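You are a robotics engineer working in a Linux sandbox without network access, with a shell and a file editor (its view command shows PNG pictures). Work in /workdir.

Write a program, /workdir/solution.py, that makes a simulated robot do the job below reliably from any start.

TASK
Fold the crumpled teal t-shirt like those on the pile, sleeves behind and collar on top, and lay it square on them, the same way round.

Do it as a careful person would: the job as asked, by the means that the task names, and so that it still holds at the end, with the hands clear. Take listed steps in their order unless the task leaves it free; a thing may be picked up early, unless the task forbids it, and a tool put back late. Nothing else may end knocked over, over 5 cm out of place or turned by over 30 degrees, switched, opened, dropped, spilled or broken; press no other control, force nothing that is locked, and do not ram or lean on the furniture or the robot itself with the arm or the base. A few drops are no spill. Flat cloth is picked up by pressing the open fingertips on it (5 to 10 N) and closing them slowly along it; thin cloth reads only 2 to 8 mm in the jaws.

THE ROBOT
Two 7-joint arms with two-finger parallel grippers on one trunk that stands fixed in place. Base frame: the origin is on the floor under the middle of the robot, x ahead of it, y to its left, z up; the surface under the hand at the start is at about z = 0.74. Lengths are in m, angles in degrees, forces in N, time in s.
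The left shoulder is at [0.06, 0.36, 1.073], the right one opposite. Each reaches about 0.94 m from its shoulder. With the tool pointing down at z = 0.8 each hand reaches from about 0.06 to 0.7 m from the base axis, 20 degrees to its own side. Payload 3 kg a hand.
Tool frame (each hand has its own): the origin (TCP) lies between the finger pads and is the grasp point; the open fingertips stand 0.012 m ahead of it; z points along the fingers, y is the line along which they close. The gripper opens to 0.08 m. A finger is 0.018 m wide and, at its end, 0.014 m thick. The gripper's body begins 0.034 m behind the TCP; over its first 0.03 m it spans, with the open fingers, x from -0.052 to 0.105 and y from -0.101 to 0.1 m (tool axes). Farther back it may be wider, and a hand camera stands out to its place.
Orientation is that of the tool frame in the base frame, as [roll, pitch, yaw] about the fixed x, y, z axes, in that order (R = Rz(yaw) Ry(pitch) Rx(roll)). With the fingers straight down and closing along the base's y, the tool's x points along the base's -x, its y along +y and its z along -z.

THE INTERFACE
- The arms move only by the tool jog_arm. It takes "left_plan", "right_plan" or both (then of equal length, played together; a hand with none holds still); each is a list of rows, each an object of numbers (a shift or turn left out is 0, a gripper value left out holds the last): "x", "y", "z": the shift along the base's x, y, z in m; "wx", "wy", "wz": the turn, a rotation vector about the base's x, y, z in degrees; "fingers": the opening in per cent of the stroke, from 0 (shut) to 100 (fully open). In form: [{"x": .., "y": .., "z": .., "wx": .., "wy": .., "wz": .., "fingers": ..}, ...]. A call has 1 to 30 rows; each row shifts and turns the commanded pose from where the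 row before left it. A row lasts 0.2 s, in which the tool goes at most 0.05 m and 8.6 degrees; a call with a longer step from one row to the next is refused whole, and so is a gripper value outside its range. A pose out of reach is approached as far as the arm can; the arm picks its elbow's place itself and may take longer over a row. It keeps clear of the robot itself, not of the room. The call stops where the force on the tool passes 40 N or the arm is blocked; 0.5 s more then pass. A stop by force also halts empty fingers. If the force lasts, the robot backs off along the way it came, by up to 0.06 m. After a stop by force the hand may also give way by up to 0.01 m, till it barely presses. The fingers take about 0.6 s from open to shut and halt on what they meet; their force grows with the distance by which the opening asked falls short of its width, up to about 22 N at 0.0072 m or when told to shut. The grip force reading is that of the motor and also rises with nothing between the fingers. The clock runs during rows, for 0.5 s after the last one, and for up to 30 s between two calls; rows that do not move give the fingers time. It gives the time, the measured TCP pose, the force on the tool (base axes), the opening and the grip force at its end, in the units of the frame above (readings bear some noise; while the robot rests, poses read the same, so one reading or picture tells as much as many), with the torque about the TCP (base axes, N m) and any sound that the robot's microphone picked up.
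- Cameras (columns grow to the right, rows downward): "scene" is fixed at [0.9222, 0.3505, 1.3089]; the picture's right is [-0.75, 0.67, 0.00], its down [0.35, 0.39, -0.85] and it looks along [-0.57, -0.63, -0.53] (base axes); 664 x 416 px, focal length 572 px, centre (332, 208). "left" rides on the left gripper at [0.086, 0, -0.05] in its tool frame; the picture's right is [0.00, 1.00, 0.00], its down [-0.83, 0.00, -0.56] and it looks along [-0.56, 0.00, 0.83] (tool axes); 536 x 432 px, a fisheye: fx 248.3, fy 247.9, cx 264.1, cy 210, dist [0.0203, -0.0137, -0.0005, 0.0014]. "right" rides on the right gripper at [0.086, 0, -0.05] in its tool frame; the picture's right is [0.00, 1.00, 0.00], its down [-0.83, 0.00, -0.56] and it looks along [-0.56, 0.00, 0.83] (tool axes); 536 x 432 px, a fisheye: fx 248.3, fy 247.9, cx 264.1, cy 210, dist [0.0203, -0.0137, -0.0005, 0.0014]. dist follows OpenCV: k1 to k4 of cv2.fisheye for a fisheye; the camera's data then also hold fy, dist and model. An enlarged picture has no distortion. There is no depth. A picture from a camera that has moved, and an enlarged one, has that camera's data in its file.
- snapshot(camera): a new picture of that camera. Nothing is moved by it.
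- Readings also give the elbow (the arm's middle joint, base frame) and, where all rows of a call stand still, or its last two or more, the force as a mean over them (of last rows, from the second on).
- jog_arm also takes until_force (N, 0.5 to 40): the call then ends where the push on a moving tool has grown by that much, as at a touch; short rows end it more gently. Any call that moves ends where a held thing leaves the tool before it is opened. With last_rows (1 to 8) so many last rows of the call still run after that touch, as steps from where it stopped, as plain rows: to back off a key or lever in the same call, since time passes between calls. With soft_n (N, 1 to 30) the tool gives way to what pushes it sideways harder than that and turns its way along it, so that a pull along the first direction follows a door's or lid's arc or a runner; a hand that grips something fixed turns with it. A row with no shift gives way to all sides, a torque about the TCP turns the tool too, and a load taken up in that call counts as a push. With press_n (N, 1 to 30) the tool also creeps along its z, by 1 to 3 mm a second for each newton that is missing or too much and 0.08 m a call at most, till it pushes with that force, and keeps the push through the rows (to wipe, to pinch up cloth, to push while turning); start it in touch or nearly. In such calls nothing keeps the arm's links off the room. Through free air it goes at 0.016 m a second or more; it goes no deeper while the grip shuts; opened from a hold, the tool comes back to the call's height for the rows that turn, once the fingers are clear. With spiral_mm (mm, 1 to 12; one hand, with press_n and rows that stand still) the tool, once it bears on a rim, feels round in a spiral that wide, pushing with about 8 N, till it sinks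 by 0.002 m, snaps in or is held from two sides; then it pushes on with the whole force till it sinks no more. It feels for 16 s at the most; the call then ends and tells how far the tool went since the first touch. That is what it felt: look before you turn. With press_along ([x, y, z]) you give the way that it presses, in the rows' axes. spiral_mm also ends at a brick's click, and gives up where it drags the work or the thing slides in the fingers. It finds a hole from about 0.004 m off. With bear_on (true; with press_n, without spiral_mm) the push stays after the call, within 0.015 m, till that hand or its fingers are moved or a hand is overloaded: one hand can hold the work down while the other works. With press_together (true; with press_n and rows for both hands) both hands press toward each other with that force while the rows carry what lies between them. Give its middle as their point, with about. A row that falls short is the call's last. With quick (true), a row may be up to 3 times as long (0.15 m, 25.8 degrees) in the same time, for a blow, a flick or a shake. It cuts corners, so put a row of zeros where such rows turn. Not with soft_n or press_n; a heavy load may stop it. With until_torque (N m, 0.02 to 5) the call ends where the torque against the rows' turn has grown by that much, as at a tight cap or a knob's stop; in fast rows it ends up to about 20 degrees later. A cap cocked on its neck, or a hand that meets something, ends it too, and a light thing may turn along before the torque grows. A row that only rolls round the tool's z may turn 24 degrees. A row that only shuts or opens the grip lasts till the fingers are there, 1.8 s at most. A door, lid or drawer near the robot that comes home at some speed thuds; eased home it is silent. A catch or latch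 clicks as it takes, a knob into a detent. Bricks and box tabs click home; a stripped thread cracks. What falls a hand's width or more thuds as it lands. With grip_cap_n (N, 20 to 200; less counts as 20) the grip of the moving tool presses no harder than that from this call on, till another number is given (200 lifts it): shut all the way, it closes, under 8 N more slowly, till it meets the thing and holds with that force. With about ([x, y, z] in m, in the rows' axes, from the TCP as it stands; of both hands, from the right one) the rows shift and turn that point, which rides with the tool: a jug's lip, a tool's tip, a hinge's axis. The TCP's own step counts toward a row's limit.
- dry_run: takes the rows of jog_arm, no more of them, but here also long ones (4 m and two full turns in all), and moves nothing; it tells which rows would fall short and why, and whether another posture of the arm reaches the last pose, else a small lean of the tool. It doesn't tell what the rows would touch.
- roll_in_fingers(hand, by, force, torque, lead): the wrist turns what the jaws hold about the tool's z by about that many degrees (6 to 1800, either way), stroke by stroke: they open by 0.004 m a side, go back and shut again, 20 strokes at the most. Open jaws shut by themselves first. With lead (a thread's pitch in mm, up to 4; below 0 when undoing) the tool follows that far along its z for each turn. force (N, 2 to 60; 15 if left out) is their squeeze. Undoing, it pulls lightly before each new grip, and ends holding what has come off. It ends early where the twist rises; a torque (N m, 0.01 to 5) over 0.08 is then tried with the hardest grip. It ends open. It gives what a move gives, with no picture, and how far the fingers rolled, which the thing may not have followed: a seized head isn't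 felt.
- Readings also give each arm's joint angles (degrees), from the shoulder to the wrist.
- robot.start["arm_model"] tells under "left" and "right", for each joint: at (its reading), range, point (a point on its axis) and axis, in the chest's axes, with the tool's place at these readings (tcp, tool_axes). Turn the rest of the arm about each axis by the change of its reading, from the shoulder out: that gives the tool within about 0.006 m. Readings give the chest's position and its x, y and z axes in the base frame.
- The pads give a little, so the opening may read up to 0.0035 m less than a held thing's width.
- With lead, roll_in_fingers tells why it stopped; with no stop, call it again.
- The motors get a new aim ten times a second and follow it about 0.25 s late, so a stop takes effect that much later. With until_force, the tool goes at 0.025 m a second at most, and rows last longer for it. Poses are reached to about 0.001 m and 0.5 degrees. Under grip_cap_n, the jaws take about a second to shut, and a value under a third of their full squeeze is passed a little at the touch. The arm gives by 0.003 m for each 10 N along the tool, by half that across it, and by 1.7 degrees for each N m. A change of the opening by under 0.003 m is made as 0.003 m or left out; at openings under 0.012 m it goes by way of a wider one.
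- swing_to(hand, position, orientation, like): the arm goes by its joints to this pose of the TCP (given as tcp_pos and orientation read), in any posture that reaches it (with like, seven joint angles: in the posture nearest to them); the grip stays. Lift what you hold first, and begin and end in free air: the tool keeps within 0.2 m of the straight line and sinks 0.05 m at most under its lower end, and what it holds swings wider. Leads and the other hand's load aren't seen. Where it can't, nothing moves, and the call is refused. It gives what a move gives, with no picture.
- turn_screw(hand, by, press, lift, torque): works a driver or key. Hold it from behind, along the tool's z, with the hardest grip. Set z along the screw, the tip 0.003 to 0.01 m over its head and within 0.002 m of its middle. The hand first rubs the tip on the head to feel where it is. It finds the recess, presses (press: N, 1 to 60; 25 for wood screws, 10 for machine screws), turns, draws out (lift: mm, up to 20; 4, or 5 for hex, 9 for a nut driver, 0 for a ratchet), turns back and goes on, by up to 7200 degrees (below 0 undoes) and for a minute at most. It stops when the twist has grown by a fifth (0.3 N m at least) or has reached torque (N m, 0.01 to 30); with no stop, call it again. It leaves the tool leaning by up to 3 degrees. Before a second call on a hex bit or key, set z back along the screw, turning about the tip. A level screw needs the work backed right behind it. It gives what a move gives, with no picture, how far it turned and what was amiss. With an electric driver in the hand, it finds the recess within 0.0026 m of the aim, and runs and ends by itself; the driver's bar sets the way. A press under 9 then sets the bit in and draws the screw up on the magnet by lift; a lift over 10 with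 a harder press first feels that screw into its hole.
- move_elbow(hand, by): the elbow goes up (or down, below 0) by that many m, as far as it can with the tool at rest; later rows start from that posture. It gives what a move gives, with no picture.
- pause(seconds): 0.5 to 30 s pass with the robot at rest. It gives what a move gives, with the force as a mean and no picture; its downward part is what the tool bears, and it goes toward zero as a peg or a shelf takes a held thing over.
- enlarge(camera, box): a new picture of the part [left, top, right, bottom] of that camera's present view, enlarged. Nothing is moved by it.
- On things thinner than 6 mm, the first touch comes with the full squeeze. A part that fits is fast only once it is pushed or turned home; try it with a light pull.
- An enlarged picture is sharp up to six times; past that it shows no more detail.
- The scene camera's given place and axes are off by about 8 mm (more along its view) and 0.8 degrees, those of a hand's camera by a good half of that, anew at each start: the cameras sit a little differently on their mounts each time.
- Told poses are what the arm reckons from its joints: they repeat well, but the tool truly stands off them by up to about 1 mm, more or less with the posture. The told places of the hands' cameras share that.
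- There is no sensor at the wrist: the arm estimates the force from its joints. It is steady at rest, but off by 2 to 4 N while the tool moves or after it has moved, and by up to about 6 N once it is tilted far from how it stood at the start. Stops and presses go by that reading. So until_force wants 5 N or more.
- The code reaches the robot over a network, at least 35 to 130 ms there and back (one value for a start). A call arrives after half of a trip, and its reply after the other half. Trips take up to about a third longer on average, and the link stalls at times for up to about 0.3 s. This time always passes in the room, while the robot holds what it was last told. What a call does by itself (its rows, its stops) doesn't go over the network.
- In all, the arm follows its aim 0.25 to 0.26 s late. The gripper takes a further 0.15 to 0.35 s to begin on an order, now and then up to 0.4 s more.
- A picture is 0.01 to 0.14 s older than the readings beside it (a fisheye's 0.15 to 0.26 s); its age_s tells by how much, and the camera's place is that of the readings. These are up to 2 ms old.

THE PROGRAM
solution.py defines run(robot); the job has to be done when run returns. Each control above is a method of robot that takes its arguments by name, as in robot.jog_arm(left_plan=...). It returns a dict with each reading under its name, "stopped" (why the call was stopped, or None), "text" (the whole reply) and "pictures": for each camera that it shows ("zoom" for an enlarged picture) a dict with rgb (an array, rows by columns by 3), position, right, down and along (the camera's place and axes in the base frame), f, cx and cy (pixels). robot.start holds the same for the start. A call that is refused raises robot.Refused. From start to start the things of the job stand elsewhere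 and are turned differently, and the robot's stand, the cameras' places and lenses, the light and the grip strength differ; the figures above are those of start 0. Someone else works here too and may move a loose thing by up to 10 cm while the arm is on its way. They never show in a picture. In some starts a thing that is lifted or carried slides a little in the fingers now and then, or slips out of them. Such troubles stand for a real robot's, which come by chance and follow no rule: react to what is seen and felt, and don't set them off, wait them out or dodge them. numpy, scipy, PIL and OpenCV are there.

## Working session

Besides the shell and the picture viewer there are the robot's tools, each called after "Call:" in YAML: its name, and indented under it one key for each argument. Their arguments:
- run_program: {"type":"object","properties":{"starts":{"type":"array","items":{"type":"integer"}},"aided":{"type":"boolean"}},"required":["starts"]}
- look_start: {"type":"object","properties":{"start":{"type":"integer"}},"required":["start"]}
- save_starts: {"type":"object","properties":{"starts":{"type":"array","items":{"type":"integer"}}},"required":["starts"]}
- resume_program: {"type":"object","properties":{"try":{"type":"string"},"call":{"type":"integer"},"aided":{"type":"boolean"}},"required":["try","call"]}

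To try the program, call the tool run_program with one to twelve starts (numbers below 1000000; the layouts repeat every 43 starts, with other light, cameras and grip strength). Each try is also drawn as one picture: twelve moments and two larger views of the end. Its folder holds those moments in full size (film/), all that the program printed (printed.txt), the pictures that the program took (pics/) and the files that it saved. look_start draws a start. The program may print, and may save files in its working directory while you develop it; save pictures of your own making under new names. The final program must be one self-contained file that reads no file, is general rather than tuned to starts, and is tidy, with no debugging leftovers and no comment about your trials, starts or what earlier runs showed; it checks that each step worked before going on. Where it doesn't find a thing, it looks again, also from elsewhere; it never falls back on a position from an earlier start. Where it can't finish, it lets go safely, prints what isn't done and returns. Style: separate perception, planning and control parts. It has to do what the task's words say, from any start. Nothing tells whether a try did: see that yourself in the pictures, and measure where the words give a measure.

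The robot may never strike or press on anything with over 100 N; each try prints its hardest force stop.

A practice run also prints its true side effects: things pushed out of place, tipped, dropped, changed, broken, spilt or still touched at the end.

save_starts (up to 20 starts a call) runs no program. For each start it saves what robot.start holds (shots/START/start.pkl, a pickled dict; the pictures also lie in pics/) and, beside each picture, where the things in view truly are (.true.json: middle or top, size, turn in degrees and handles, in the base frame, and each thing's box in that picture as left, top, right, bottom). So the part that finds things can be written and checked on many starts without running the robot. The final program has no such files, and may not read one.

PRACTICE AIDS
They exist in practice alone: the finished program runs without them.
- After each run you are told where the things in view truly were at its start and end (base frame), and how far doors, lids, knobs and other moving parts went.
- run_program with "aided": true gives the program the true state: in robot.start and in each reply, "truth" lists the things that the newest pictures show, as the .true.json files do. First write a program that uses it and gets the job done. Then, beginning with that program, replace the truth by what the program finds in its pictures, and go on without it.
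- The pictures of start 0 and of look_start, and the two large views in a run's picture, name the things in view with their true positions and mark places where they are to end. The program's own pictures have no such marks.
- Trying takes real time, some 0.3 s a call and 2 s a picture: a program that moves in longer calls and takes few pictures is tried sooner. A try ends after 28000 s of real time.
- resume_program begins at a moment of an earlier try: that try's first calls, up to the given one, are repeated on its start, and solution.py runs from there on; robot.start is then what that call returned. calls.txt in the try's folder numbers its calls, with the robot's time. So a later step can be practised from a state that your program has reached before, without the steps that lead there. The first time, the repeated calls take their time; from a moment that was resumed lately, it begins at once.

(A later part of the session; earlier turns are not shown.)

```bash
cd /workdir && cat runs/083_start336/printed.txt; awk '{print $1,$2,$4}' runs/083_start336/calls.txt | awk 'NR>1{printf "%s:%s(%.1f) ", $1, substr($3,1,2), $2-p} {p=$2}' | fold -w 220; echo; ls runs/083_start336/pics | grep json | tr '\n' ' '; echo; cat tools/seq.py; cat tools/ed.py
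```

```text
This go failed: the sides are not straight and even.
This go failed: stopped in row 18 (right hand): the force on the tool passed its limit at 40 N (the readings are from after the stop); the commanded pose is now the measured one.
The shirt lies folded on the pile.
2:sw(3.0) 3:sw(4.1) 4:jo(0.9) 5:sn(0.1) 6:sw(1.7) 7:jo(0.9) 8:sn(0.1) 9:sw(1.6) 10:jo(0.9) 11:sn(0.2) 12:sw(5.0) 13:jo(0.8) 14:sn(0.2) 15:sw(3.0) 16:jo(0.8) 17:sn(0.2) 18:sw(4.6) 19:jo(0.8) 20:sn(0.2) 21:sw(1.9) 22:jo(1.
4) 23:jo(1.9) 24:jo(2.1) 25:jo(3.4) 26:sw(4.8) 27:jo(4.4) 28:jo(5.6) 29:jo(1.3) 30:sw(4.9) 31:jo(1.5) 32:sn(0.1) 33:sw(4.7) 34:sw(2.7) 35:jo(1.4) 36:jo(2.0) 37:jo(2.5) 38:jo(3.0) 39:jo(2.0) 40:jo(3.1) 41:jo(1.2) 42:jo(1.
2) 43:sw(2.7) 44:sw(4.2) 45:jo(1.6) 46:sn(0.2) 47:sw(3.2) 48:sw(3.5) 49:sw(2.4) 50:jo(1.5) 51:jo(2.0) 52:jo(6.4) 53:jo(3.6) 54:jo(2.0) 55:jo(2.3) 56:jo(2.2) 57:jo(3.1) 58:jo(1.2) 59:jo(2.0) 60:sw(3.7) 61:sw(5.1) 62:jo(1.
4) 63:sn(0.2) 64:sw(2.0) 65:sw(2.4) 66:jo(1.9) 67:jo(2.0) 68:jo(3.0) 69:jo(3.5) 70:jo(3.3) 71:jo(3.5) 72:jo(2.9) 73:jo(3.8) 74:jo(1.3) 75:jo(1.2) 76:sw(2.2) 77:sw(2.3) 78:jo(1.6) 79:sn(0.1) 80:sw(3.2) 81:sw(3.9) 82:jo(1.
6) 83:jo(2.0) 84:jo(3.0) 85:jo(4.5) 86:jo(1.2) 87:jo(1.5) 88:sw(3.9) 89:sw(2.8) 90:jo(1.7) 91:sn(0.1) 92:sw(3.1) 93:sw(3.9) 94:sw(3.4) 95:jo(1.5) 96:jo(1.9) 97:jo(6.5) 98:jo(4.5) 99:jo(1.3) 100:jo(1.4) 101:sw(3.3) 102:sw
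(3.8) 103:sw(2.7) 104:jo(1.7) 105:sn(0.1) 106:jo(1.9) 107:jo(0.8) 108:sw(2.8) 109:sw(2.9) 110:jo(1.5) 111:sn(0.1) 112:sw(2.2) 113:jo(1.6) 114:jo(2.0) 115:jo(2.2) 116:jo(3.4) 117:sw(4.1) 118:jo(5.2) 119:jo(1.8) 120:jo(1.2
) 121:sw(5.0) 122:jo(1.6) 123:sn(0.1) 124:sw(4.3) 125:sw(2.6) 126:jo(1.4) 127:jo(2.0) 128:jo(3.1) 129:jo(2.8) 130:jo(2.6) 131:jo(3.8) 132:jo(1.3) 133:jo(1.2) 134:sw(2.7) 135:sw(4.3) 136:jo(1.7) 137:sn(0.1) 138:sw(3.2) 13
9:sw(3.8) 140:sw(2.5) 141:jo(1.6) 142:jo(2.0) 143:jo(3.2) 144:jo(3.1) 145:jo(2.0) 146:jo(2.3) 147:jo(1.7) 148:jo(3.8) 149:jo(2.0) 150:jo(2.0) 151:sw(3.7) 152:sw(4.3) 153:jo(1.5) 154:sn(0.1) 155:sw(2.1) 156:sw(2.3) 157:jo
(1.9) 158:jo(2.0) 159:jo(6.5) 160:jo(3.4) 161:jo(3.0) 162:jo(3.0) 163:jo(2.8) 164:jo(4.5) 165:jo(5.7) 166:jo(1.2) 167:sw(2.2) 168:sw(2.1) 169:jo(1.4) 170:sn(0.2) 171:sw(3.3) 172:sw(3.8) 173:jo(1.5) 174:jo(2.0) 175:jo(6.4
) 176:jo(3.5) 177:jo(1.0) 178:jo(3.8) 179:jo(6.4) 180:jo(1.4) 181:sw(4.3) 182:sw(2.6) 183:jo(1.6) 184:sn(0.2) 185:sw(3.1) 186:sw(3.2) 187:jo(1.4) 188:jo(2.2) 189:jo(3.4) 190:jo(3.6) 191:jo(2.0) 192:jo(2.3) 193:jo(1.6) 19
4:jo(3.1) 195:jo(1.2) 196:jo(2.0) 197:sw(3.6) 198:sw(4.1) 199:jo(1.5) 200:sn(0.1) 201:sw(2.8) 202:sw(3.1) 203:jo(2.0) 204:jo(1.9) 205:jo(2.9) 206:jo(3.4) 207:jo(3.4) 208:jo(2.7) 209:jo(2.1) 210:jo(4.6) 211:jo(1.2) 212:jo
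(1.4) 213:sw(2.2) 214:sw(2.1) 215:jo(1.7) 216:sn(0.1) 217:sw(3.1) 218:sw(3.8) 219:jo(1.5) 220:jo(2.0) 221:jo(6.4) 222:jo(4.6) 223:jo(1.3) 224:jo(1.4) 225:sw(3.8) 226:sw(2.6) 227:jo(1.4) 228:sn(0.2) 229:sw(2.9) 230:sw(4.1
) 231:sw(3.3) 232:jo(1.5) 233:jo(1.9) 234:jo(6.5) 235:jo(4.6) 236:jo(1.3) 237:jo(1.4) 238:sw(3.4) 239:sw(4.0) 240:sw(3.0) 241:jo(1.6) 242:sn(0.1) 243:sw(2.8) 244:jo(0.9) 245:sn(0.1) 246:sw(6.9) 247:jo(1.0) 248:jo(3.1) 24
9:jo(10.9) 250:jo(1.7) 251:sw(6.7) 252:jo(0.9) 253:sn(0.1) 254:sw(2.6) 255:jo(0.8) 256:sn(0.1) 257:sw(2.5) 258:sw(3.2) 259:jo(1.4) 260:jo(2.1) 261:jo(6.4) 262:jo(6.7) 263:jo(1.0) 264:jo(1.3) 265:jo(2.0) 266:sw(3.5) 267:s
w(5.0) 268:jo(4.2) 269:jo(2.4) 270:jo(1.0) 271:sw(2.1) 272:sw(3.1) 273:jo(1.5) 274:sn(0.1) 275:sw(2.4) 276:jo(1.5) 277:jo(2.0) 278:jo(2.2) 279:jo(6.1) 280:jo(1.2) 281:jo(1.3) 282:sw(3.0) 283:sw(3.1) 284:jo(1.7) 285:sn(0.
1) 286:sw(2.8) 287:jo(1.1) 288:jo(3.0) 289:jo(10.1) 290:jo(1.5) 291:sw(3.3) 292:jo(0.8) 293:sn(0.2) 294:sw(3.3) 295:jo(1.1) 296:jo(3.0) 297:jo(2.7) 298:jo(1.5) 299:sw(3.4) 300:jo(0.8) 301:sn(0.2) 302:sw(2.9) 303:jo(0.9) 
304:sn(0.1) 305:sw(2.0) 306:jo(1.5) 307:jo(2.0) 308:jo(2.3) 309:jo(3.8) 310:sw(2.4) 311:jo(4.4) 312:jo(1.2) 313:jo(1.3) 314:sw(2.5) 315:jo(1.7) 316:sn(0.1) 317:sw(4.1) 318:sw(2.6) 319:jo(1.6) 320:jo(2.0) 321:jo(6.5) 322:
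jo(2.4) 323:jo(2.6) 324:jo(3.8) 325:jo(5.6) 326:jo(1.2) 327:sw(2.7) 328:sw(4.2) 329:jo(1.5) 330:sn(0.1) 331:sw(3.1) 332:sw(3.6) 333:sw(2.4) 334:jo(1.4) 335:jo(2.0) 336:jo(6.4) 337:jo(3.6) 338:jo(2.0) 339:jo(2.5) 340:jo(2
.2) 341:jo(3.8) 342:jo(6.4) 343:jo(1.2) 344:sw(3.7) 345:sw(4.4) 346:jo(1.6) 347:sn(0.1) 348:sw(2.1) 349:jo(1.4) 350:jo(2.0) 351:jo(3.2) 352:jo(3.3) 353:sw(4.3) 354:jo(4.4) 355:jo(1.1) 356:jo(1.2) 357:sw(5.0) 358:jo(1.4) 
359:sn(0.3) 360:sw(4.5) 361:sw(2.5) 362:jo(1.4) 363:jo(2.0) 364:jo(3.0) 365:jo(2.9) 366:jo(1.8) 367:jo(3.1) 368:jo(1.2) 369:jo(1.3) 370:sw(2.6) 371:sw(4.2) 372:jo(1.8) 373:sn(0.2) 374:sw(3.1) 375:sw(3.8) 376:sw(2.3) 377:
jo(2.0) 378:jo(2.0) 379:jo(6.4) 380:jo(2.8) 381:jo(2.1) 382:jo(2.4) 383:jo(2.2) 384:jo(3.8) 385:jo(2.0) 386:jo(1.4) 387:sw(3.6) 388:sw(4.3) 389:jo(1.6) 390:sn(0.2) 391:sw(2.1) 392:sw(2.3) 393:jo(1.9) 394:jo(2.0) 395:jo(6
.4) 396:jo(3.5) 397:jo(3.3) 398:jo(2.8) 399:jo(2.0) 400:jo(4.6) 401:jo(1.3) 402:jo(1.2) 403:sw(2.2) 404:sw(2.1) 405:jo(1.5) 406:sn(0.2) 407:sw(3.1) 408:sw(3.8) 409:jo(1.6) 410:jo(1.9) 411:jo(6.5) 412:jo(3.6) 413:jo(1.0) 
414:jo(3.1) 415:jo(1.3) 416:jo(1.2) 417:sw(4.4) 418:sw(2.5) 419:jo(1.5) 420:sn(0.1) 421:sw(3.0) 422:sw(3.2) 423:jo(1.6) 424:jo(2.6) 425:jo(2.4) 426:jo(3.6) 427:jo(2.0) 428:jo(2.3) 429:jo(2.2) 430:jo(3.1) 431:jo(5.7) 432:
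jo(1.4) 433:sw(3.6) 434:sw(4.0) 435:jo(1.5) 436:sn(0.1) 437:sw(3.5) 438:sw(3.5) 439:jo(1.6) 440:jo(1.9) 441:jo(6.5) 442:jo(3.0) 443:jo(2.0) 444:jo(2.3) 445:jo(2.2) 446:jo(3.0) 447:jo(6.4) 448:jo(2.1) 449:sw(3.5) 450:sw(4
.1) 451:jo(1.6) 452:sn(0.2) 453:sw(1.9) 454:sw(3.2) 455:jo(1.5) 456:jo(2.0) 457:jo(2.4) 458:jo(3.6) 459:jo(3.3) 460:jo(2.7) 461:jo(3.0) 462:jo(3.9) 463:jo(1.2) 464:jo(1.2) 465:sw(2.2) 466:sw(2.2) 467:jo(1.8) 468:sn(0.2) 
469:sw(2.6) 470:sw(3.7) 471:jo(1.4) 472:jo(2.1) 473:jo(6.5) 474:jo(4.4) 475:jo(1.3) 476:jo(1.5) 477:sw(3.7) 478:sw(2.5) 479:jo(1.6) 480:sn(0.2) 481:sw(2.9) 482:sw(4.2) 483:sw(3.5) 484:jo(1.9) 485:jo(2.0) 486:jo(6.4) 487:
jo(5.2) 488:jo(1.2) 489:jo(1.5) 490:sw(3.5) 491:sw(3.9) 492:sw(3.0) 493:jo(1.8) 494:sn(0.1) 495:sw(2.7) 496:jo(0.8) 497:sn(0.2) 498:sw(6.8) 499:jo(1.1) 500:jo(3.1) 501:jo(5.7) 502:jo(1.6) 503:sw(6.7) 504:jo(0.8) 505:sn(0
.2) 506:sw(6.6) 507:jo(1.1) 508:jo(3.1) 509:jo(6.4) 510:jo(1.6) 511:sw(6.7) 512:jo(0.8) 513:sn(0.1) 514:sw(3.1) 515:jo(0.9) 516:sn(0.1) 517:sw(3.4) 518:sw(3.2) 519:jo(1.6) 520:jo(2.1) 521:jo(3.8) 522:jo(6.9) 523:jo(1.0) 
524:jo(1.3) 525:jo(1.2) 526:sw(2.8) 527:sw(4.2) 528:jo(6.7) 529:jo(5.2) 530:sw(5.0) 531:jo(1.2) 532:sn(0.2) 533:sw(3.8) 534:jo(1.1) 535:jo(3.0) 536:jo(10.9) 537:jo(1.7) 538:sw(4.4) 539:jo(0.8) 540:sn(0.2) 541:sw(0.9) 542
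:jo(0.9) 543:sn(0.1) 544:jo(1.5) 545:jo(0.8) 546:sw(4.5) 
000_left.json 000_right.json 000_scene.json 006_right.json 009_right.json 013_right.json 017_right.json 020_right.json 024_right.json 041_right.json 061_right.json 084_right.json 104_right.json 118_right.json 135_right.json 142_right.json 156_right.json 172_right.json 191_right.json 209_right.json 225_right.json 242_right.json 260_right.json 273_right.json 288_right.json 291_right.json 300_right.json 303_right.json 322_right.json 334_right.json 343_right.json 351_right.json 354_right.json 367_right.json 382_right.json 400_right.json 412_right.json 427_right.json 445_right.json 462_right.json 476_right.json 493_right.json 510_right.json 527_right.json 539_right.json 554_right.json 557_right.json 565_right.json 573_right.json 577_right.json 593_right.json 602_right.json 605_right.json 
import sys,glob,os,json,cv2,numpy as np
sys.path.insert(0,'tools')
from geo import *
# seq.py dir first last size : top views of a clean run's pictures
r,a,b,S=sys.argv[1],int(sys.argv[2]),int(sys.argv[3]),int(sys.argv[4])
fs=sorted(glob.glob(r+'/pics/*_right.json'),key=lambda f:int(os.path.basename(f).split('_')[0]))[a:b]
ims=[]
for k,f in enumerate(fs,a):
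    pic=json.load(open(f)); pic={k:(np.array(v) if isinstance(v,list) else v) for k,v in pic.items()}
    pic['rgb']=cv2.imread(f[:-4]+'png')
    res=0.9/S
    im=top(pic,0.75,0.3,1.0,-0.5,0.4,res)[:int(S*7/9),:S]
    im=np.clip(im*(235/max(np.percentile(im.max(2),90),60)),0,255).astype(np.uint8)
    im=grid(im,1.0,0.4,res,0.2)
    cv2.putText(im,f'{k}:'+os.path.basename(f)[:-11],(30,28),0,0.5,(255,0,0),1); ims.append(im)
n=1980//S
while len(ims)%n: ims.append(ims[0]*0)
cv2.imwrite('view/a.png',np.vstack([np.hstack(ims[i:i+n]) for i in range(0,len(ims),n)]))
def sub(f,a,b):
    s=open(f).read(); assert s.count(a)==1,(f,a,s.count(a)); open(f,'w').write(s.replace(a,b))
def between(f,a,b,new):
    s=open(f).read(); i=s.index(a); j=s.index(b,i); open(f,'w').write(s[:i]+new+s[j:])
```

```bash
cd /workdir && for s in 314 324; do cat runs/083_start$s/printed.txt; awk '{print $1,$2,$4}' runs/083_start$s/calls.txt | awk 'NR>1{printf "%s:%s(%.1f) ", $1, substr($3,1,2), $2-p} {p=$2}' | fold -w 220; echo; done; cat exp_r.py | head -60
```

```text
This go failed: the left arm fell short.
Spreading the shirt anew: the right arm fell short.
Spreading the shirt anew: the right arm fell short.
Letting go: the left arm fell short.
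The shirt lies folded on the pile.
2:sw(4.9) 3:jo(0.8) 4:sn(0.0) 5:sw(1.5) 6:jo(0.7) 7:sn(0.1) 8:sw(2.3) 9:jo(1.5) 10:sn(0.1) 11:sw(4.6) 12:jo(0.7) 13:sn(0.1) 14:sw(1.6) 15:jo(0.7) 16:sn(0.0) 17:sw(4.5) 18:jo(0.7) 19:sn(0.0) 20:sw(1.9) 21:jo(1.3) 22:jo(1.
8) 23:jo(2.0) 24:jo(3.1) 25:sw(4.9) 26:jo(4.3) 27:jo(1.2) 28:jo(1.1) 29:sw(4.8) 30:jo(1.6) 31:sn(0.0) 32:sw(3.9) 33:sw(2.6) 34:jo(1.3) 35:jo(1.9) 36:jo(6.3) 37:jo(2.8) 38:jo(2.5) 39:jo(3.7) 40:jo(1.1) 41:jo(1.2) 42:sw(2.
4) 43:sw(4.3) 44:jo(1.5) 45:sn(0.0) 46:sw(3.2) 47:sw(3.7) 48:sw(2.7) 49:jo(1.3) 50:jo(2.0) 51:jo(6.3) 52:jo(3.5) 53:jo(1.9) 54:jo(2.5) 55:jo(1.5) 56:jo(3.1) 57:jo(1.2) 58:jo(1.3) 59:sw(3.8) 60:sw(4.3) 61:jo(1.5) 62:sn(0.
0) 63:sw(1.9) 64:sw(2.4) 65:jo(1.4) 66:jo(1.8) 67:jo(2.6) 68:jo(3.3) 69:jo(4.1) 70:jo(5.1) 71:jo(1.9) 72:jo(4.0) 73:jo(1.8) 74:jo(1.2) 75:sw(2.3) 76:sw(2.0) 77:jo(1.5) 78:sn(0.1) 79:sw(3.1) 80:sw(3.5) 81:jo(1.4) 82:jo(1.
9) 83:jo(6.3) 84:jo(4.5) 85:jo(1.5) 86:jo(1.4) 87:sw(3.5) 88:sw(2.6) 89:jo(1.4) 90:sn(0.0) 91:sw(3.0) 92:sw(4.3) 93:sw(3.3) 94:jo(1.5) 95:jo(1.8) 96:jo(6.4) 97:jo(2.9) 98:jo(0.9) 99:jo(1.2) 100:jo(1.1) 101:sw(3.2) 102:sw
(4.1) 103:sw(2.9) 104:jo(1.6) 105:sn(0.0) 106:sw(2.0) 107:jo(1.4) 108:jo(1.9) 109:jo(2.1) 110:jo(3.3) 111:sw(4.1) 112:jo(4.4) 113:jo(1.1) 114:jo(1.2) 115:sw(4.8) 116:jo(1.6) 117:sn(0.0) 118:sw(4.3) 119:sw(2.7) 120:jo(1.4
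) 121:jo(1.9) 122:jo(2.3) 123:jo(2.8) 124:jo(2.6) 125:jo(3.7) 126:jo(5.5) 127:jo(1.3) 128:sw(2.5) 129:sw(4.2) 130:jo(1.5) 131:sn(0.1) 132:sw(3.1) 133:sw(4.0) 134:sw(2.5) 135:jo(1.8) 136:jo(1.9) 137:jo(6.4) 138:jo(2.9) 13
9:jo(1.9) 140:jo(2.6) 141:jo(2.1) 142:jo(3.9) 143:jo(1.1) 144:jo(1.2) 145:sw(3.8) 146:sw(4.3) 147:jo(1.3) 148:sn(0.1) 149:sw(1.9) 150:sw(2.5) 151:jo(1.8) 152:jo(1.9) 153:jo(6.3) 154:jo(3.4) 155:jo(4.1) 156:jo(5.3) 157:jo
(2.7) 158:jo(4.7) 159:jo(1.1) 160:jo(1.3) 161:sw(2.4) 162:sw(1.9) 163:jo(1.3) 164:sn(0.1) 165:sw(3.9) 166:sw(3.8) 167:jo(1.5) 168:jo(1.9) 169:jo(2.5) 170:jo(3.1) 171:jo(2.0) 172:jo(2.5) 173:jo(2.1) 174:jo(3.0) 175:jo(1.1
) 176:jo(1.1) 177:sw(3.8) 178:sw(4.0) 179:jo(1.7) 180:sn(0.1) 181:sw(2.9) 182:sw(3.9) 183:jo(2.3) 184:jo(1.9) 185:jo(0.7) 186:jo(1.4) 187:sw(3.7) 188:sw(4.0) 189:sw(3.6) 190:jo(1.4) 191:sn(0.0) 192:sw(3.0) 193:sw(3.9) 19
4:jo(2.1) 195:jo(1.9) 196:jo(1.2) 197:jo(1.4) 198:sw(3.7) 199:sw(3.9) 200:sw(3.0) 201:jo(1.5) 202:sn(0.0) 203:sw(2.6) 204:jo(1.9) 205:jo(1.9) 206:jo(2.7) 207:jo(3.1) 208:sw(4.0) 209:jo(5.1) 210:jo(1.7) 211:jo(1.2) 212:sw
(4.8) 213:jo(1.5) 214:sn(0.1) 215:sw(4.1) 216:sw(2.6) 217:jo(1.3) 218:jo(1.9) 219:jo(2.3) 220:jo(2.8) 221:jo(1.9) 222:jo(2.9) 223:jo(1.0) 224:jo(1.1) 225:sw(2.5) 226:sw(4.2) 227:jo(1.5) 228:sn(0.0) 229:sw(3.2) 230:sw(3.9
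) 231:sw(2.5) 232:jo(1.8) 233:jo(1.9) 234:jo(6.3) 235:jo(2.8) 236:jo(1.9) 237:jo(3.5) 238:jo(2.1) 239:jo(3.0) 240:jo(1.9) 241:jo(1.9) 242:sw(3.9) 243:sw(4.2) 244:jo(2.5) 245:sn(0.1) 246:sw(2.0) 247:sw(2.6) 248:jo(1.8) 24
9:jo(1.9) 250:jo(6.3) 251:jo(3.5) 252:jo(3.4) 253:jo(4.9) 254:jo(2.8) 255:jo(4.7) 256:jo(1.2) 257:jo(1.1) 258:sw(2.3) 259:sw(1.9) 260:jo(1.4) 261:sn(0.0) 262:sw(2.8) 263:sw(3.6) 264:jo(1.5) 265:jo(1.8) 266:jo(6.4) 267:jo
(4.4) 268:jo(1.1) 269:jo(1.5) 270:sw(3.7) 271:sw(2.5) 272:jo(1.4) 273:sn(0.0) 274:sw(3.1) 275:sw(4.1) 276:sw(3.2) 277:jo(1.8) 278:jo(1.9) 279:jo(6.3) 280:jo(4.4) 281:jo(5.5) 282:jo(1.3) 283:sw(3.1) 284:sw(4.1) 285:sw(3.5
) 286:jo(1.4) 287:sn(0.0) 288:sw(3.2) 289:jo(1.5) 290:sn(0.0) 291:sw(6.8) 292:jo(1.0) 293:jo(2.9) 294:jo(11.0) 295:jo(1.5) 296:sw(6.4) 297:jo(0.8) 298:sn(0.0) 299:sw(4.6) 300:jo(1.1) 301:jo(3.0) 302:jo(3.5) 303:jo(1.4) 3
04:sw(4.5) 305:jo(0.7) 306:sn(0.1) 307:sw(1.5) 308:jo(0.7) 309:sn(0.1) 310:sw(2.6) 311:sw(3.2) 312:jo(1.3) 313:jo(1.9) 314:jo(6.3) 315:jo(6.6) 316:jo(1.1) 317:jo(1.2) 318:jo(1.8) 319:sw(3.2) 320:sw(3.6) 321:jo(6.5) 322:j
o(5.9) 323:sw(4.6) 324:jo(1.1) 325:sn(0.1) 326:sw(2.7) 327:jo(1.0) 328:jo(2.9) 329:jo(3.9) 330:jo(1.5) 331:sw(2.4) 332:jo(0.8) 333:sn(0.0) 334:sw(3.2) 335:jo(0.9) 336:jo(3.0) 337:jo(11.2) 338:jo(1.6) 339:sw(3.7) 340:jo(0
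.8) 341:sn(0.0) 342:sw(0.8) 343:jo(0.8) 344:sn(0.0) 345:jo(1.2) 346:jo(0.7) 347:sw(4.2) 
This go failed: the left arm fell short.
Spreading the shirt anew: stopped in row 5 (right hand): the force on the tool passed its limit at 40 N (the readings are from after the stop); the commanded pose is now the measured one.
The shirt lies folded on the pile.
2:sw(5.1) 3:jo(0.8) 4:sn(0.0) 5:sw(1.6) 6:jo(0.7) 7:sn(0.1) 8:sw(2.3) 9:jo(1.5) 10:sn(0.0) 11:sw(4.6) 12:jo(0.8) 13:sn(0.0) 14:sw(1.4) 15:jo(0.8) 16:sn(0.1) 17:sw(4.3) 18:jo(0.8) 19:sn(0.0) 20:sw(3.8) 21:jo(1.5) 22:jo(1.
9) 23:jo(2.6) 24:jo(3.1) 25:sw(4.3) 26:jo(5.1) 27:jo(6.3) 28:jo(1.2) 29:sw(2.5) 30:jo(1.6) 31:sn(0.0) 32:sw(3.9) 33:sw(2.7) 34:jo(1.4) 35:jo(1.9) 36:jo(6.3) 37:jo(2.4) 38:jo(1.9) 39:jo(2.9) 40:jo(1.2) 41:jo(1.1) 42:sw(2.
5) 43:sw(4.2) 44:jo(1.6) 45:sn(0.1) 46:sw(3.2) 47:sw(3.7) 48:sw(2.8) 49:jo(1.4) 50:jo(1.9) 51:jo(6.4) 52:jo(2.9) 53:jo(1.9) 54:jo(2.5) 55:jo(2.1) 56:jo(3.8) 57:jo(1.9) 58:jo(1.2) 59:sw(3.8) 60:sw(4.2) 61:jo(1.4) 62:sn(0.
0) 63:sw(2.0) 64:sw(2.4) 65:jo(1.3) 66:jo(1.9) 67:jo(6.4) 68:jo(3.4) 69:jo(3.3) 70:jo(4.9) 71:jo(2.7) 72:jo(4.7) 73:jo(1.1) 74:jo(1.3) 75:sw(2.4) 76:sw(2.0) 77:jo(1.5) 78:sn(0.1) 79:sw(3.0) 80:sw(3.6) 81:jo(1.4) 82:jo(1.
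9) 83:jo(6.4) 84:jo(4.4) 85:jo(1.2) 86:jo(1.5) 87:sw(3.7) 88:sw(2.6) 89:jo(1.5) 90:sn(0.1) 91:sw(3.0) 92:sw(4.3) 93:sw(3.2) 94:jo(1.4) 95:jo(1.9) 96:jo(6.3) 97:jo(3.0) 98:jo(0.9) 99:jo(1.3) 100:jo(1.1) 101:sw(3.2) 102:sw
(4.2) 103:sw(3.0) 104:jo(1.5) 105:sn(0.1) 106:sw(2.1) 107:jo(1.8) 108:jo(1.9) 109:jo(2.4) 110:jo(3.3) 111:sw(3.8) 112:jo(4.4) 113:jo(1.2) 114:jo(1.3) 115:sw(4.8) 116:jo(1.3) 117:sn(0.1) 118:sw(4.1) 119:sw(2.6) 120:jo(1.4
) 121:jo(1.9) 122:jo(2.7) 123:jo(2.4) 124:jo(2.6) 125:jo(3.7) 126:jo(1.2) 127:jo(1.1) 128:sw(2.5) 129:sw(4.3) 130:jo(1.5) 131:sn(0.1) 132:sw(3.2) 133:sw(3.9) 134:sw(2.6) 135:jo(1.9) 136:jo(2.0) 137:jo(6.4) 138:jo(2.8) 13
9:jo(1.9) 140:jo(2.7) 141:jo(1.5) 142:jo(3.1) 143:jo(1.0) 144:jo(1.2) 145:sw(3.8) 146:sw(4.3) 147:jo(1.4) 148:sn(0.0) 149:sw(2.4) 150:jo(1.4) 151:jo(1.9) 152:jo(2.3) 153:jo(3.3) 154:sw(3.2) 155:jo(4.5) 156:jo(1.1) 157:jo
(1.2) 158:sw(4.8) 159:jo(1.3) 160:sn(0.1) 161:sw(4.3) 162:sw(3.3) 163:jo(1.9) 164:jo(1.9) 165:jo(6.3) 166:jo(2.5) 167:jo(2.6) 168:jo(3.7) 169:jo(5.6) 170:jo(1.2) 171:sw(2.4) 172:sw(4.2) 173:jo(1.6) 174:sn(0.0) 175:sw(3.1
) 176:sw(2.8) 177:jo(1.8) 178:jo(1.9) 179:jo(2.0) 180:jo(2.9) 181:jo(1.6) 182:jo(2.0) 183:jo(1.2) 184:jo(0.9) 185:sw(2.6) 186:sw(2.6) 187:sw(2.9) 188:jo(1.6) 189:sn(0.0) 190:sw(3.9) 191:jo(1.9) 192:jo(1.8) 193:jo(2.0) 19
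4:jo(3.2) 195:sw(4.6) 196:jo(4.3) 197:jo(1.0) 198:jo(1.3) 199:sw(2.5) 200:jo(1.6) 201:sn(0.0) 202:sw(4.5) 203:sw(2.7) 204:jo(1.3) 205:jo(2.0) 206:jo(6.3) 207:jo(2.8) 208:jo(2.5) 209:jo(3.7) 210:jo(5.6) 211:jo(1.1) 212:sw
(2.5) 213:sw(4.3) 214:jo(1.5) 215:sn(0.1) 216:sw(5.3) 217:sw(3.3) 218:jo(1.4) 219:jo(1.9) 220:jo(2.7) 221:jo(2.9) 222:jo(2.7) 223:jo(2.5) 224:jo(2.1) 225:jo(3.8) 226:jo(1.9) 227:jo(1.9) 228:sw(3.8) 229:sw(4.0) 230:jo(1.5
) 231:sn(0.1) 232:sw(1.8) 233:sw(2.5) 234:jo(1.8) 235:jo(1.9) 236:jo(6.3) 237:jo(3.4) 238:jo(3.5) 239:jo(4.9) 240:jo(2.1) 241:jo(3.9) 242:jo(1.2) 243:jo(1.1) 244:sw(2.4) 245:sw(1.9) 246:jo(1.6) 247:sn(0.1) 248:sw(2.9) 24
9:sw(4.2) 250:jo(1.4) 251:jo(1.9) 252:jo(3.2) 253:jo(3.8) 254:jo(1.3) 255:jo(3.0) 256:jo(1.1) 257:jo(2.0) 258:sw(4.0) 259:sw(2.2) 260:jo(1.6) 261:sn(0.0) 262:sw(3.0) 263:sw(3.5) 264:jo(2.1) 265:jo(2.2) 266:jo(6.3) 267:jo
(3.5) 268:jo(2.0) 269:jo(3.5) 270:jo(2.1) 271:jo(3.0) 272:jo(5.5) 273:jo(1.9) 274:sw(3.8) 275:sw(4.0) 276:jo(1.4) 277:sn(0.0) 278:sw(1.9) 279:sw(3.2) 280:jo(1.8) 281:jo(1.9) 282:jo(6.3) 283:jo(4.2) 284:jo(3.4) 285:jo(4.4
) 286:jo(2.2) 287:jo(3.9) 288:jo(1.2) 289:jo(1.1) 290:sw(2.3) 291:sw(2.0) 292:jo(1.7) 293:sn(0.1) 294:sw(2.2) 295:sw(3.2) 296:jo(2.1) 297:jo(1.9) 298:jo(2.1) 299:jo(3.5) 300:jo(4.1) 301:jo(5.0) 302:jo(2.0) 303:jo(4.1) 30
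4:jo(1.9) 305:jo(1.2) 306:sw(2.3) 307:sw(1.9) 308:jo(1.3) 309:sn(0.1) 310:sw(3.8) 311:sw(3.5) 312:jo(1.4) 313:jo(1.9) 314:jo(6.3) 315:jo(3.5) 316:jo(2.0) 317:jo(2.5) 318:jo(1.5) 319:jo(3.1) 320:jo(2.1) 321:jo(1.2) 322:sw
(3.7) 323:sw(4.0) 324:jo(1.4) 325:sn(0.0) 326:sw(1.9) 327:sw(2.5) 328:jo(1.3) 329:jo(1.9) 330:jo(2.3) 331:jo(3.3) 332:jo(3.4) 333:jo(4.9) 334:jo(2.8) 335:jo(4.9) 336:jo(1.1) 337:jo(1.2) 338:sw(2.3) 339:sw(1.9) 340:jo(1.4
) 341:sn(0.0) 342:sw(2.8) 343:sw(3.6) 344:jo(1.5) 345:jo(1.9) 346:jo(6.3) 347:jo(4.4) 348:jo(1.2) 349:jo(1.4) 350:sw(3.6) 351:sw(2.6) 352:jo(1.3) 353:sn(0.1) 354:sw(2.9) 355:sw(4.1) 356:sw(3.1) 357:jo(1.5) 358:jo(1.8) 35
9:jo(2.0) 360:jo(4.3) 361:jo(2.2) 362:jo(1.5) 363:sw(3.2) 364:sw(4.0) 365:sw(2.8) 366:jo(1.5) 367:sn(0.1) 368:sw(2.8) 369:jo(1.5) 370:sn(0.1) 371:sw(6.5) 372:jo(0.9) 373:jo(3.0) 374:jo(8.5) 375:jo(1.5) 376:sw(6.3) 377:jo
(0.8) 378:sn(0.0) 379:sw(4.6) 380:jo(1.0) 381:jo(3.0) 382:jo(3.3) 383:jo(1.4) 384:sw(4.5) 385:jo(0.8) 386:sn(0.0) 387:sw(1.5) 388:jo(0.7) 389:sn(0.1) 390:sw(2.4) 391:sw(3.2) 392:jo(1.9) 393:jo(1.8) 394:jo(6.4) 395:jo(6.5
) 396:jo(1.2) 397:jo(1.5) 398:jo(1.9) 399:sw(3.2) 400:sw(4.4) 401:jo(6.5) 402:jo(5.4) 403:sw(4.6) 404:jo(1.2) 405:sn(0.0) 406:sw(2.8) 407:jo(1.0) 408:jo(3.0) 409:jo(3.7) 410:jo(1.6) 411:sw(2.5) 412:jo(0.7) 413:sn(0.1) 41
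4:sw(3.2) 415:jo(0.9) 416:jo(3.1) 417:jo(8.7) 418:jo(1.6) 419:sw(3.6) 420:jo(0.7) 421:sn(0.1) 422:sw(0.8) 423:jo(0.8) 424:sn(0.0) 425:jo(1.4) 426:jo(0.8) 427:sw(4.0) 
def report(arms, site, tag, cam='right'):
    keep(tag, arms.robot.snapshot(camera=cam), cam)
    t = truth(arms)
    if t: note(tag, 'neck', site.pile.local(np.array(t['neck'][:2])), 'corners', site.pile.local(np.array(t['corners'])[:, :2]), t['top_z'])
def main(robot):
    arms, site = start(robot); site.top = 0.784
    p = (arms.pose('left') + arms.pose('right'))[:2] / 2; yaw = (arms.pose('left') + arms.pose('right'))[3] / 2
    site.pile = Frame(p - (0.038 - 0.1125) * direction(yaw), yaw)
    base = {h: arms.pose(h) for h in HANDS}
    def by(ds, opening=None, step=0.045): arms.follow([{h: base[h] + [*(d[0] * site.pile.up), d[1], 0, 0, 0] for h in HANDS} for d in ds], opening=opening, step=step)
    V = VARIANT
    if V == 1:
        arms.open(HANDS, 0.017)
        by([(-0.012, 0)], 0.041); report(arms, site, 'a')
        by([(-0.027, 0.01)]); report(arms, site, 'b')
        by([(-0.035, 0.096)])
    if V == 2:
        arms.open(HANDS, 0.03); report(arms, site, 'a')
        by([(-0.005, 0.02)]); report(arms, site, 'b')
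        by([(-0.02, 0.096)])
    if V == 3:
        arms.open(HANDS, 0.03); report(arms, site, 'a')
        by([(-0.024, 0.012)]); report(arms, site, 'b')
        by([(-0.03, 0.096)])
    report(arms, site, 'c')
    pats = patting_path(site)
    arms.park("left")
    arms.travel("right", pats[0]["right"])
    arms.follow(pats[1:], step=0.025, opening=0.065)
    arms.look(site.pile.origin); report(arms, site, 'd')
```

```bash
cd /workdir && python3 tools/seq.py runs/083_start336 25 31 640
```

```text
(no output)
```

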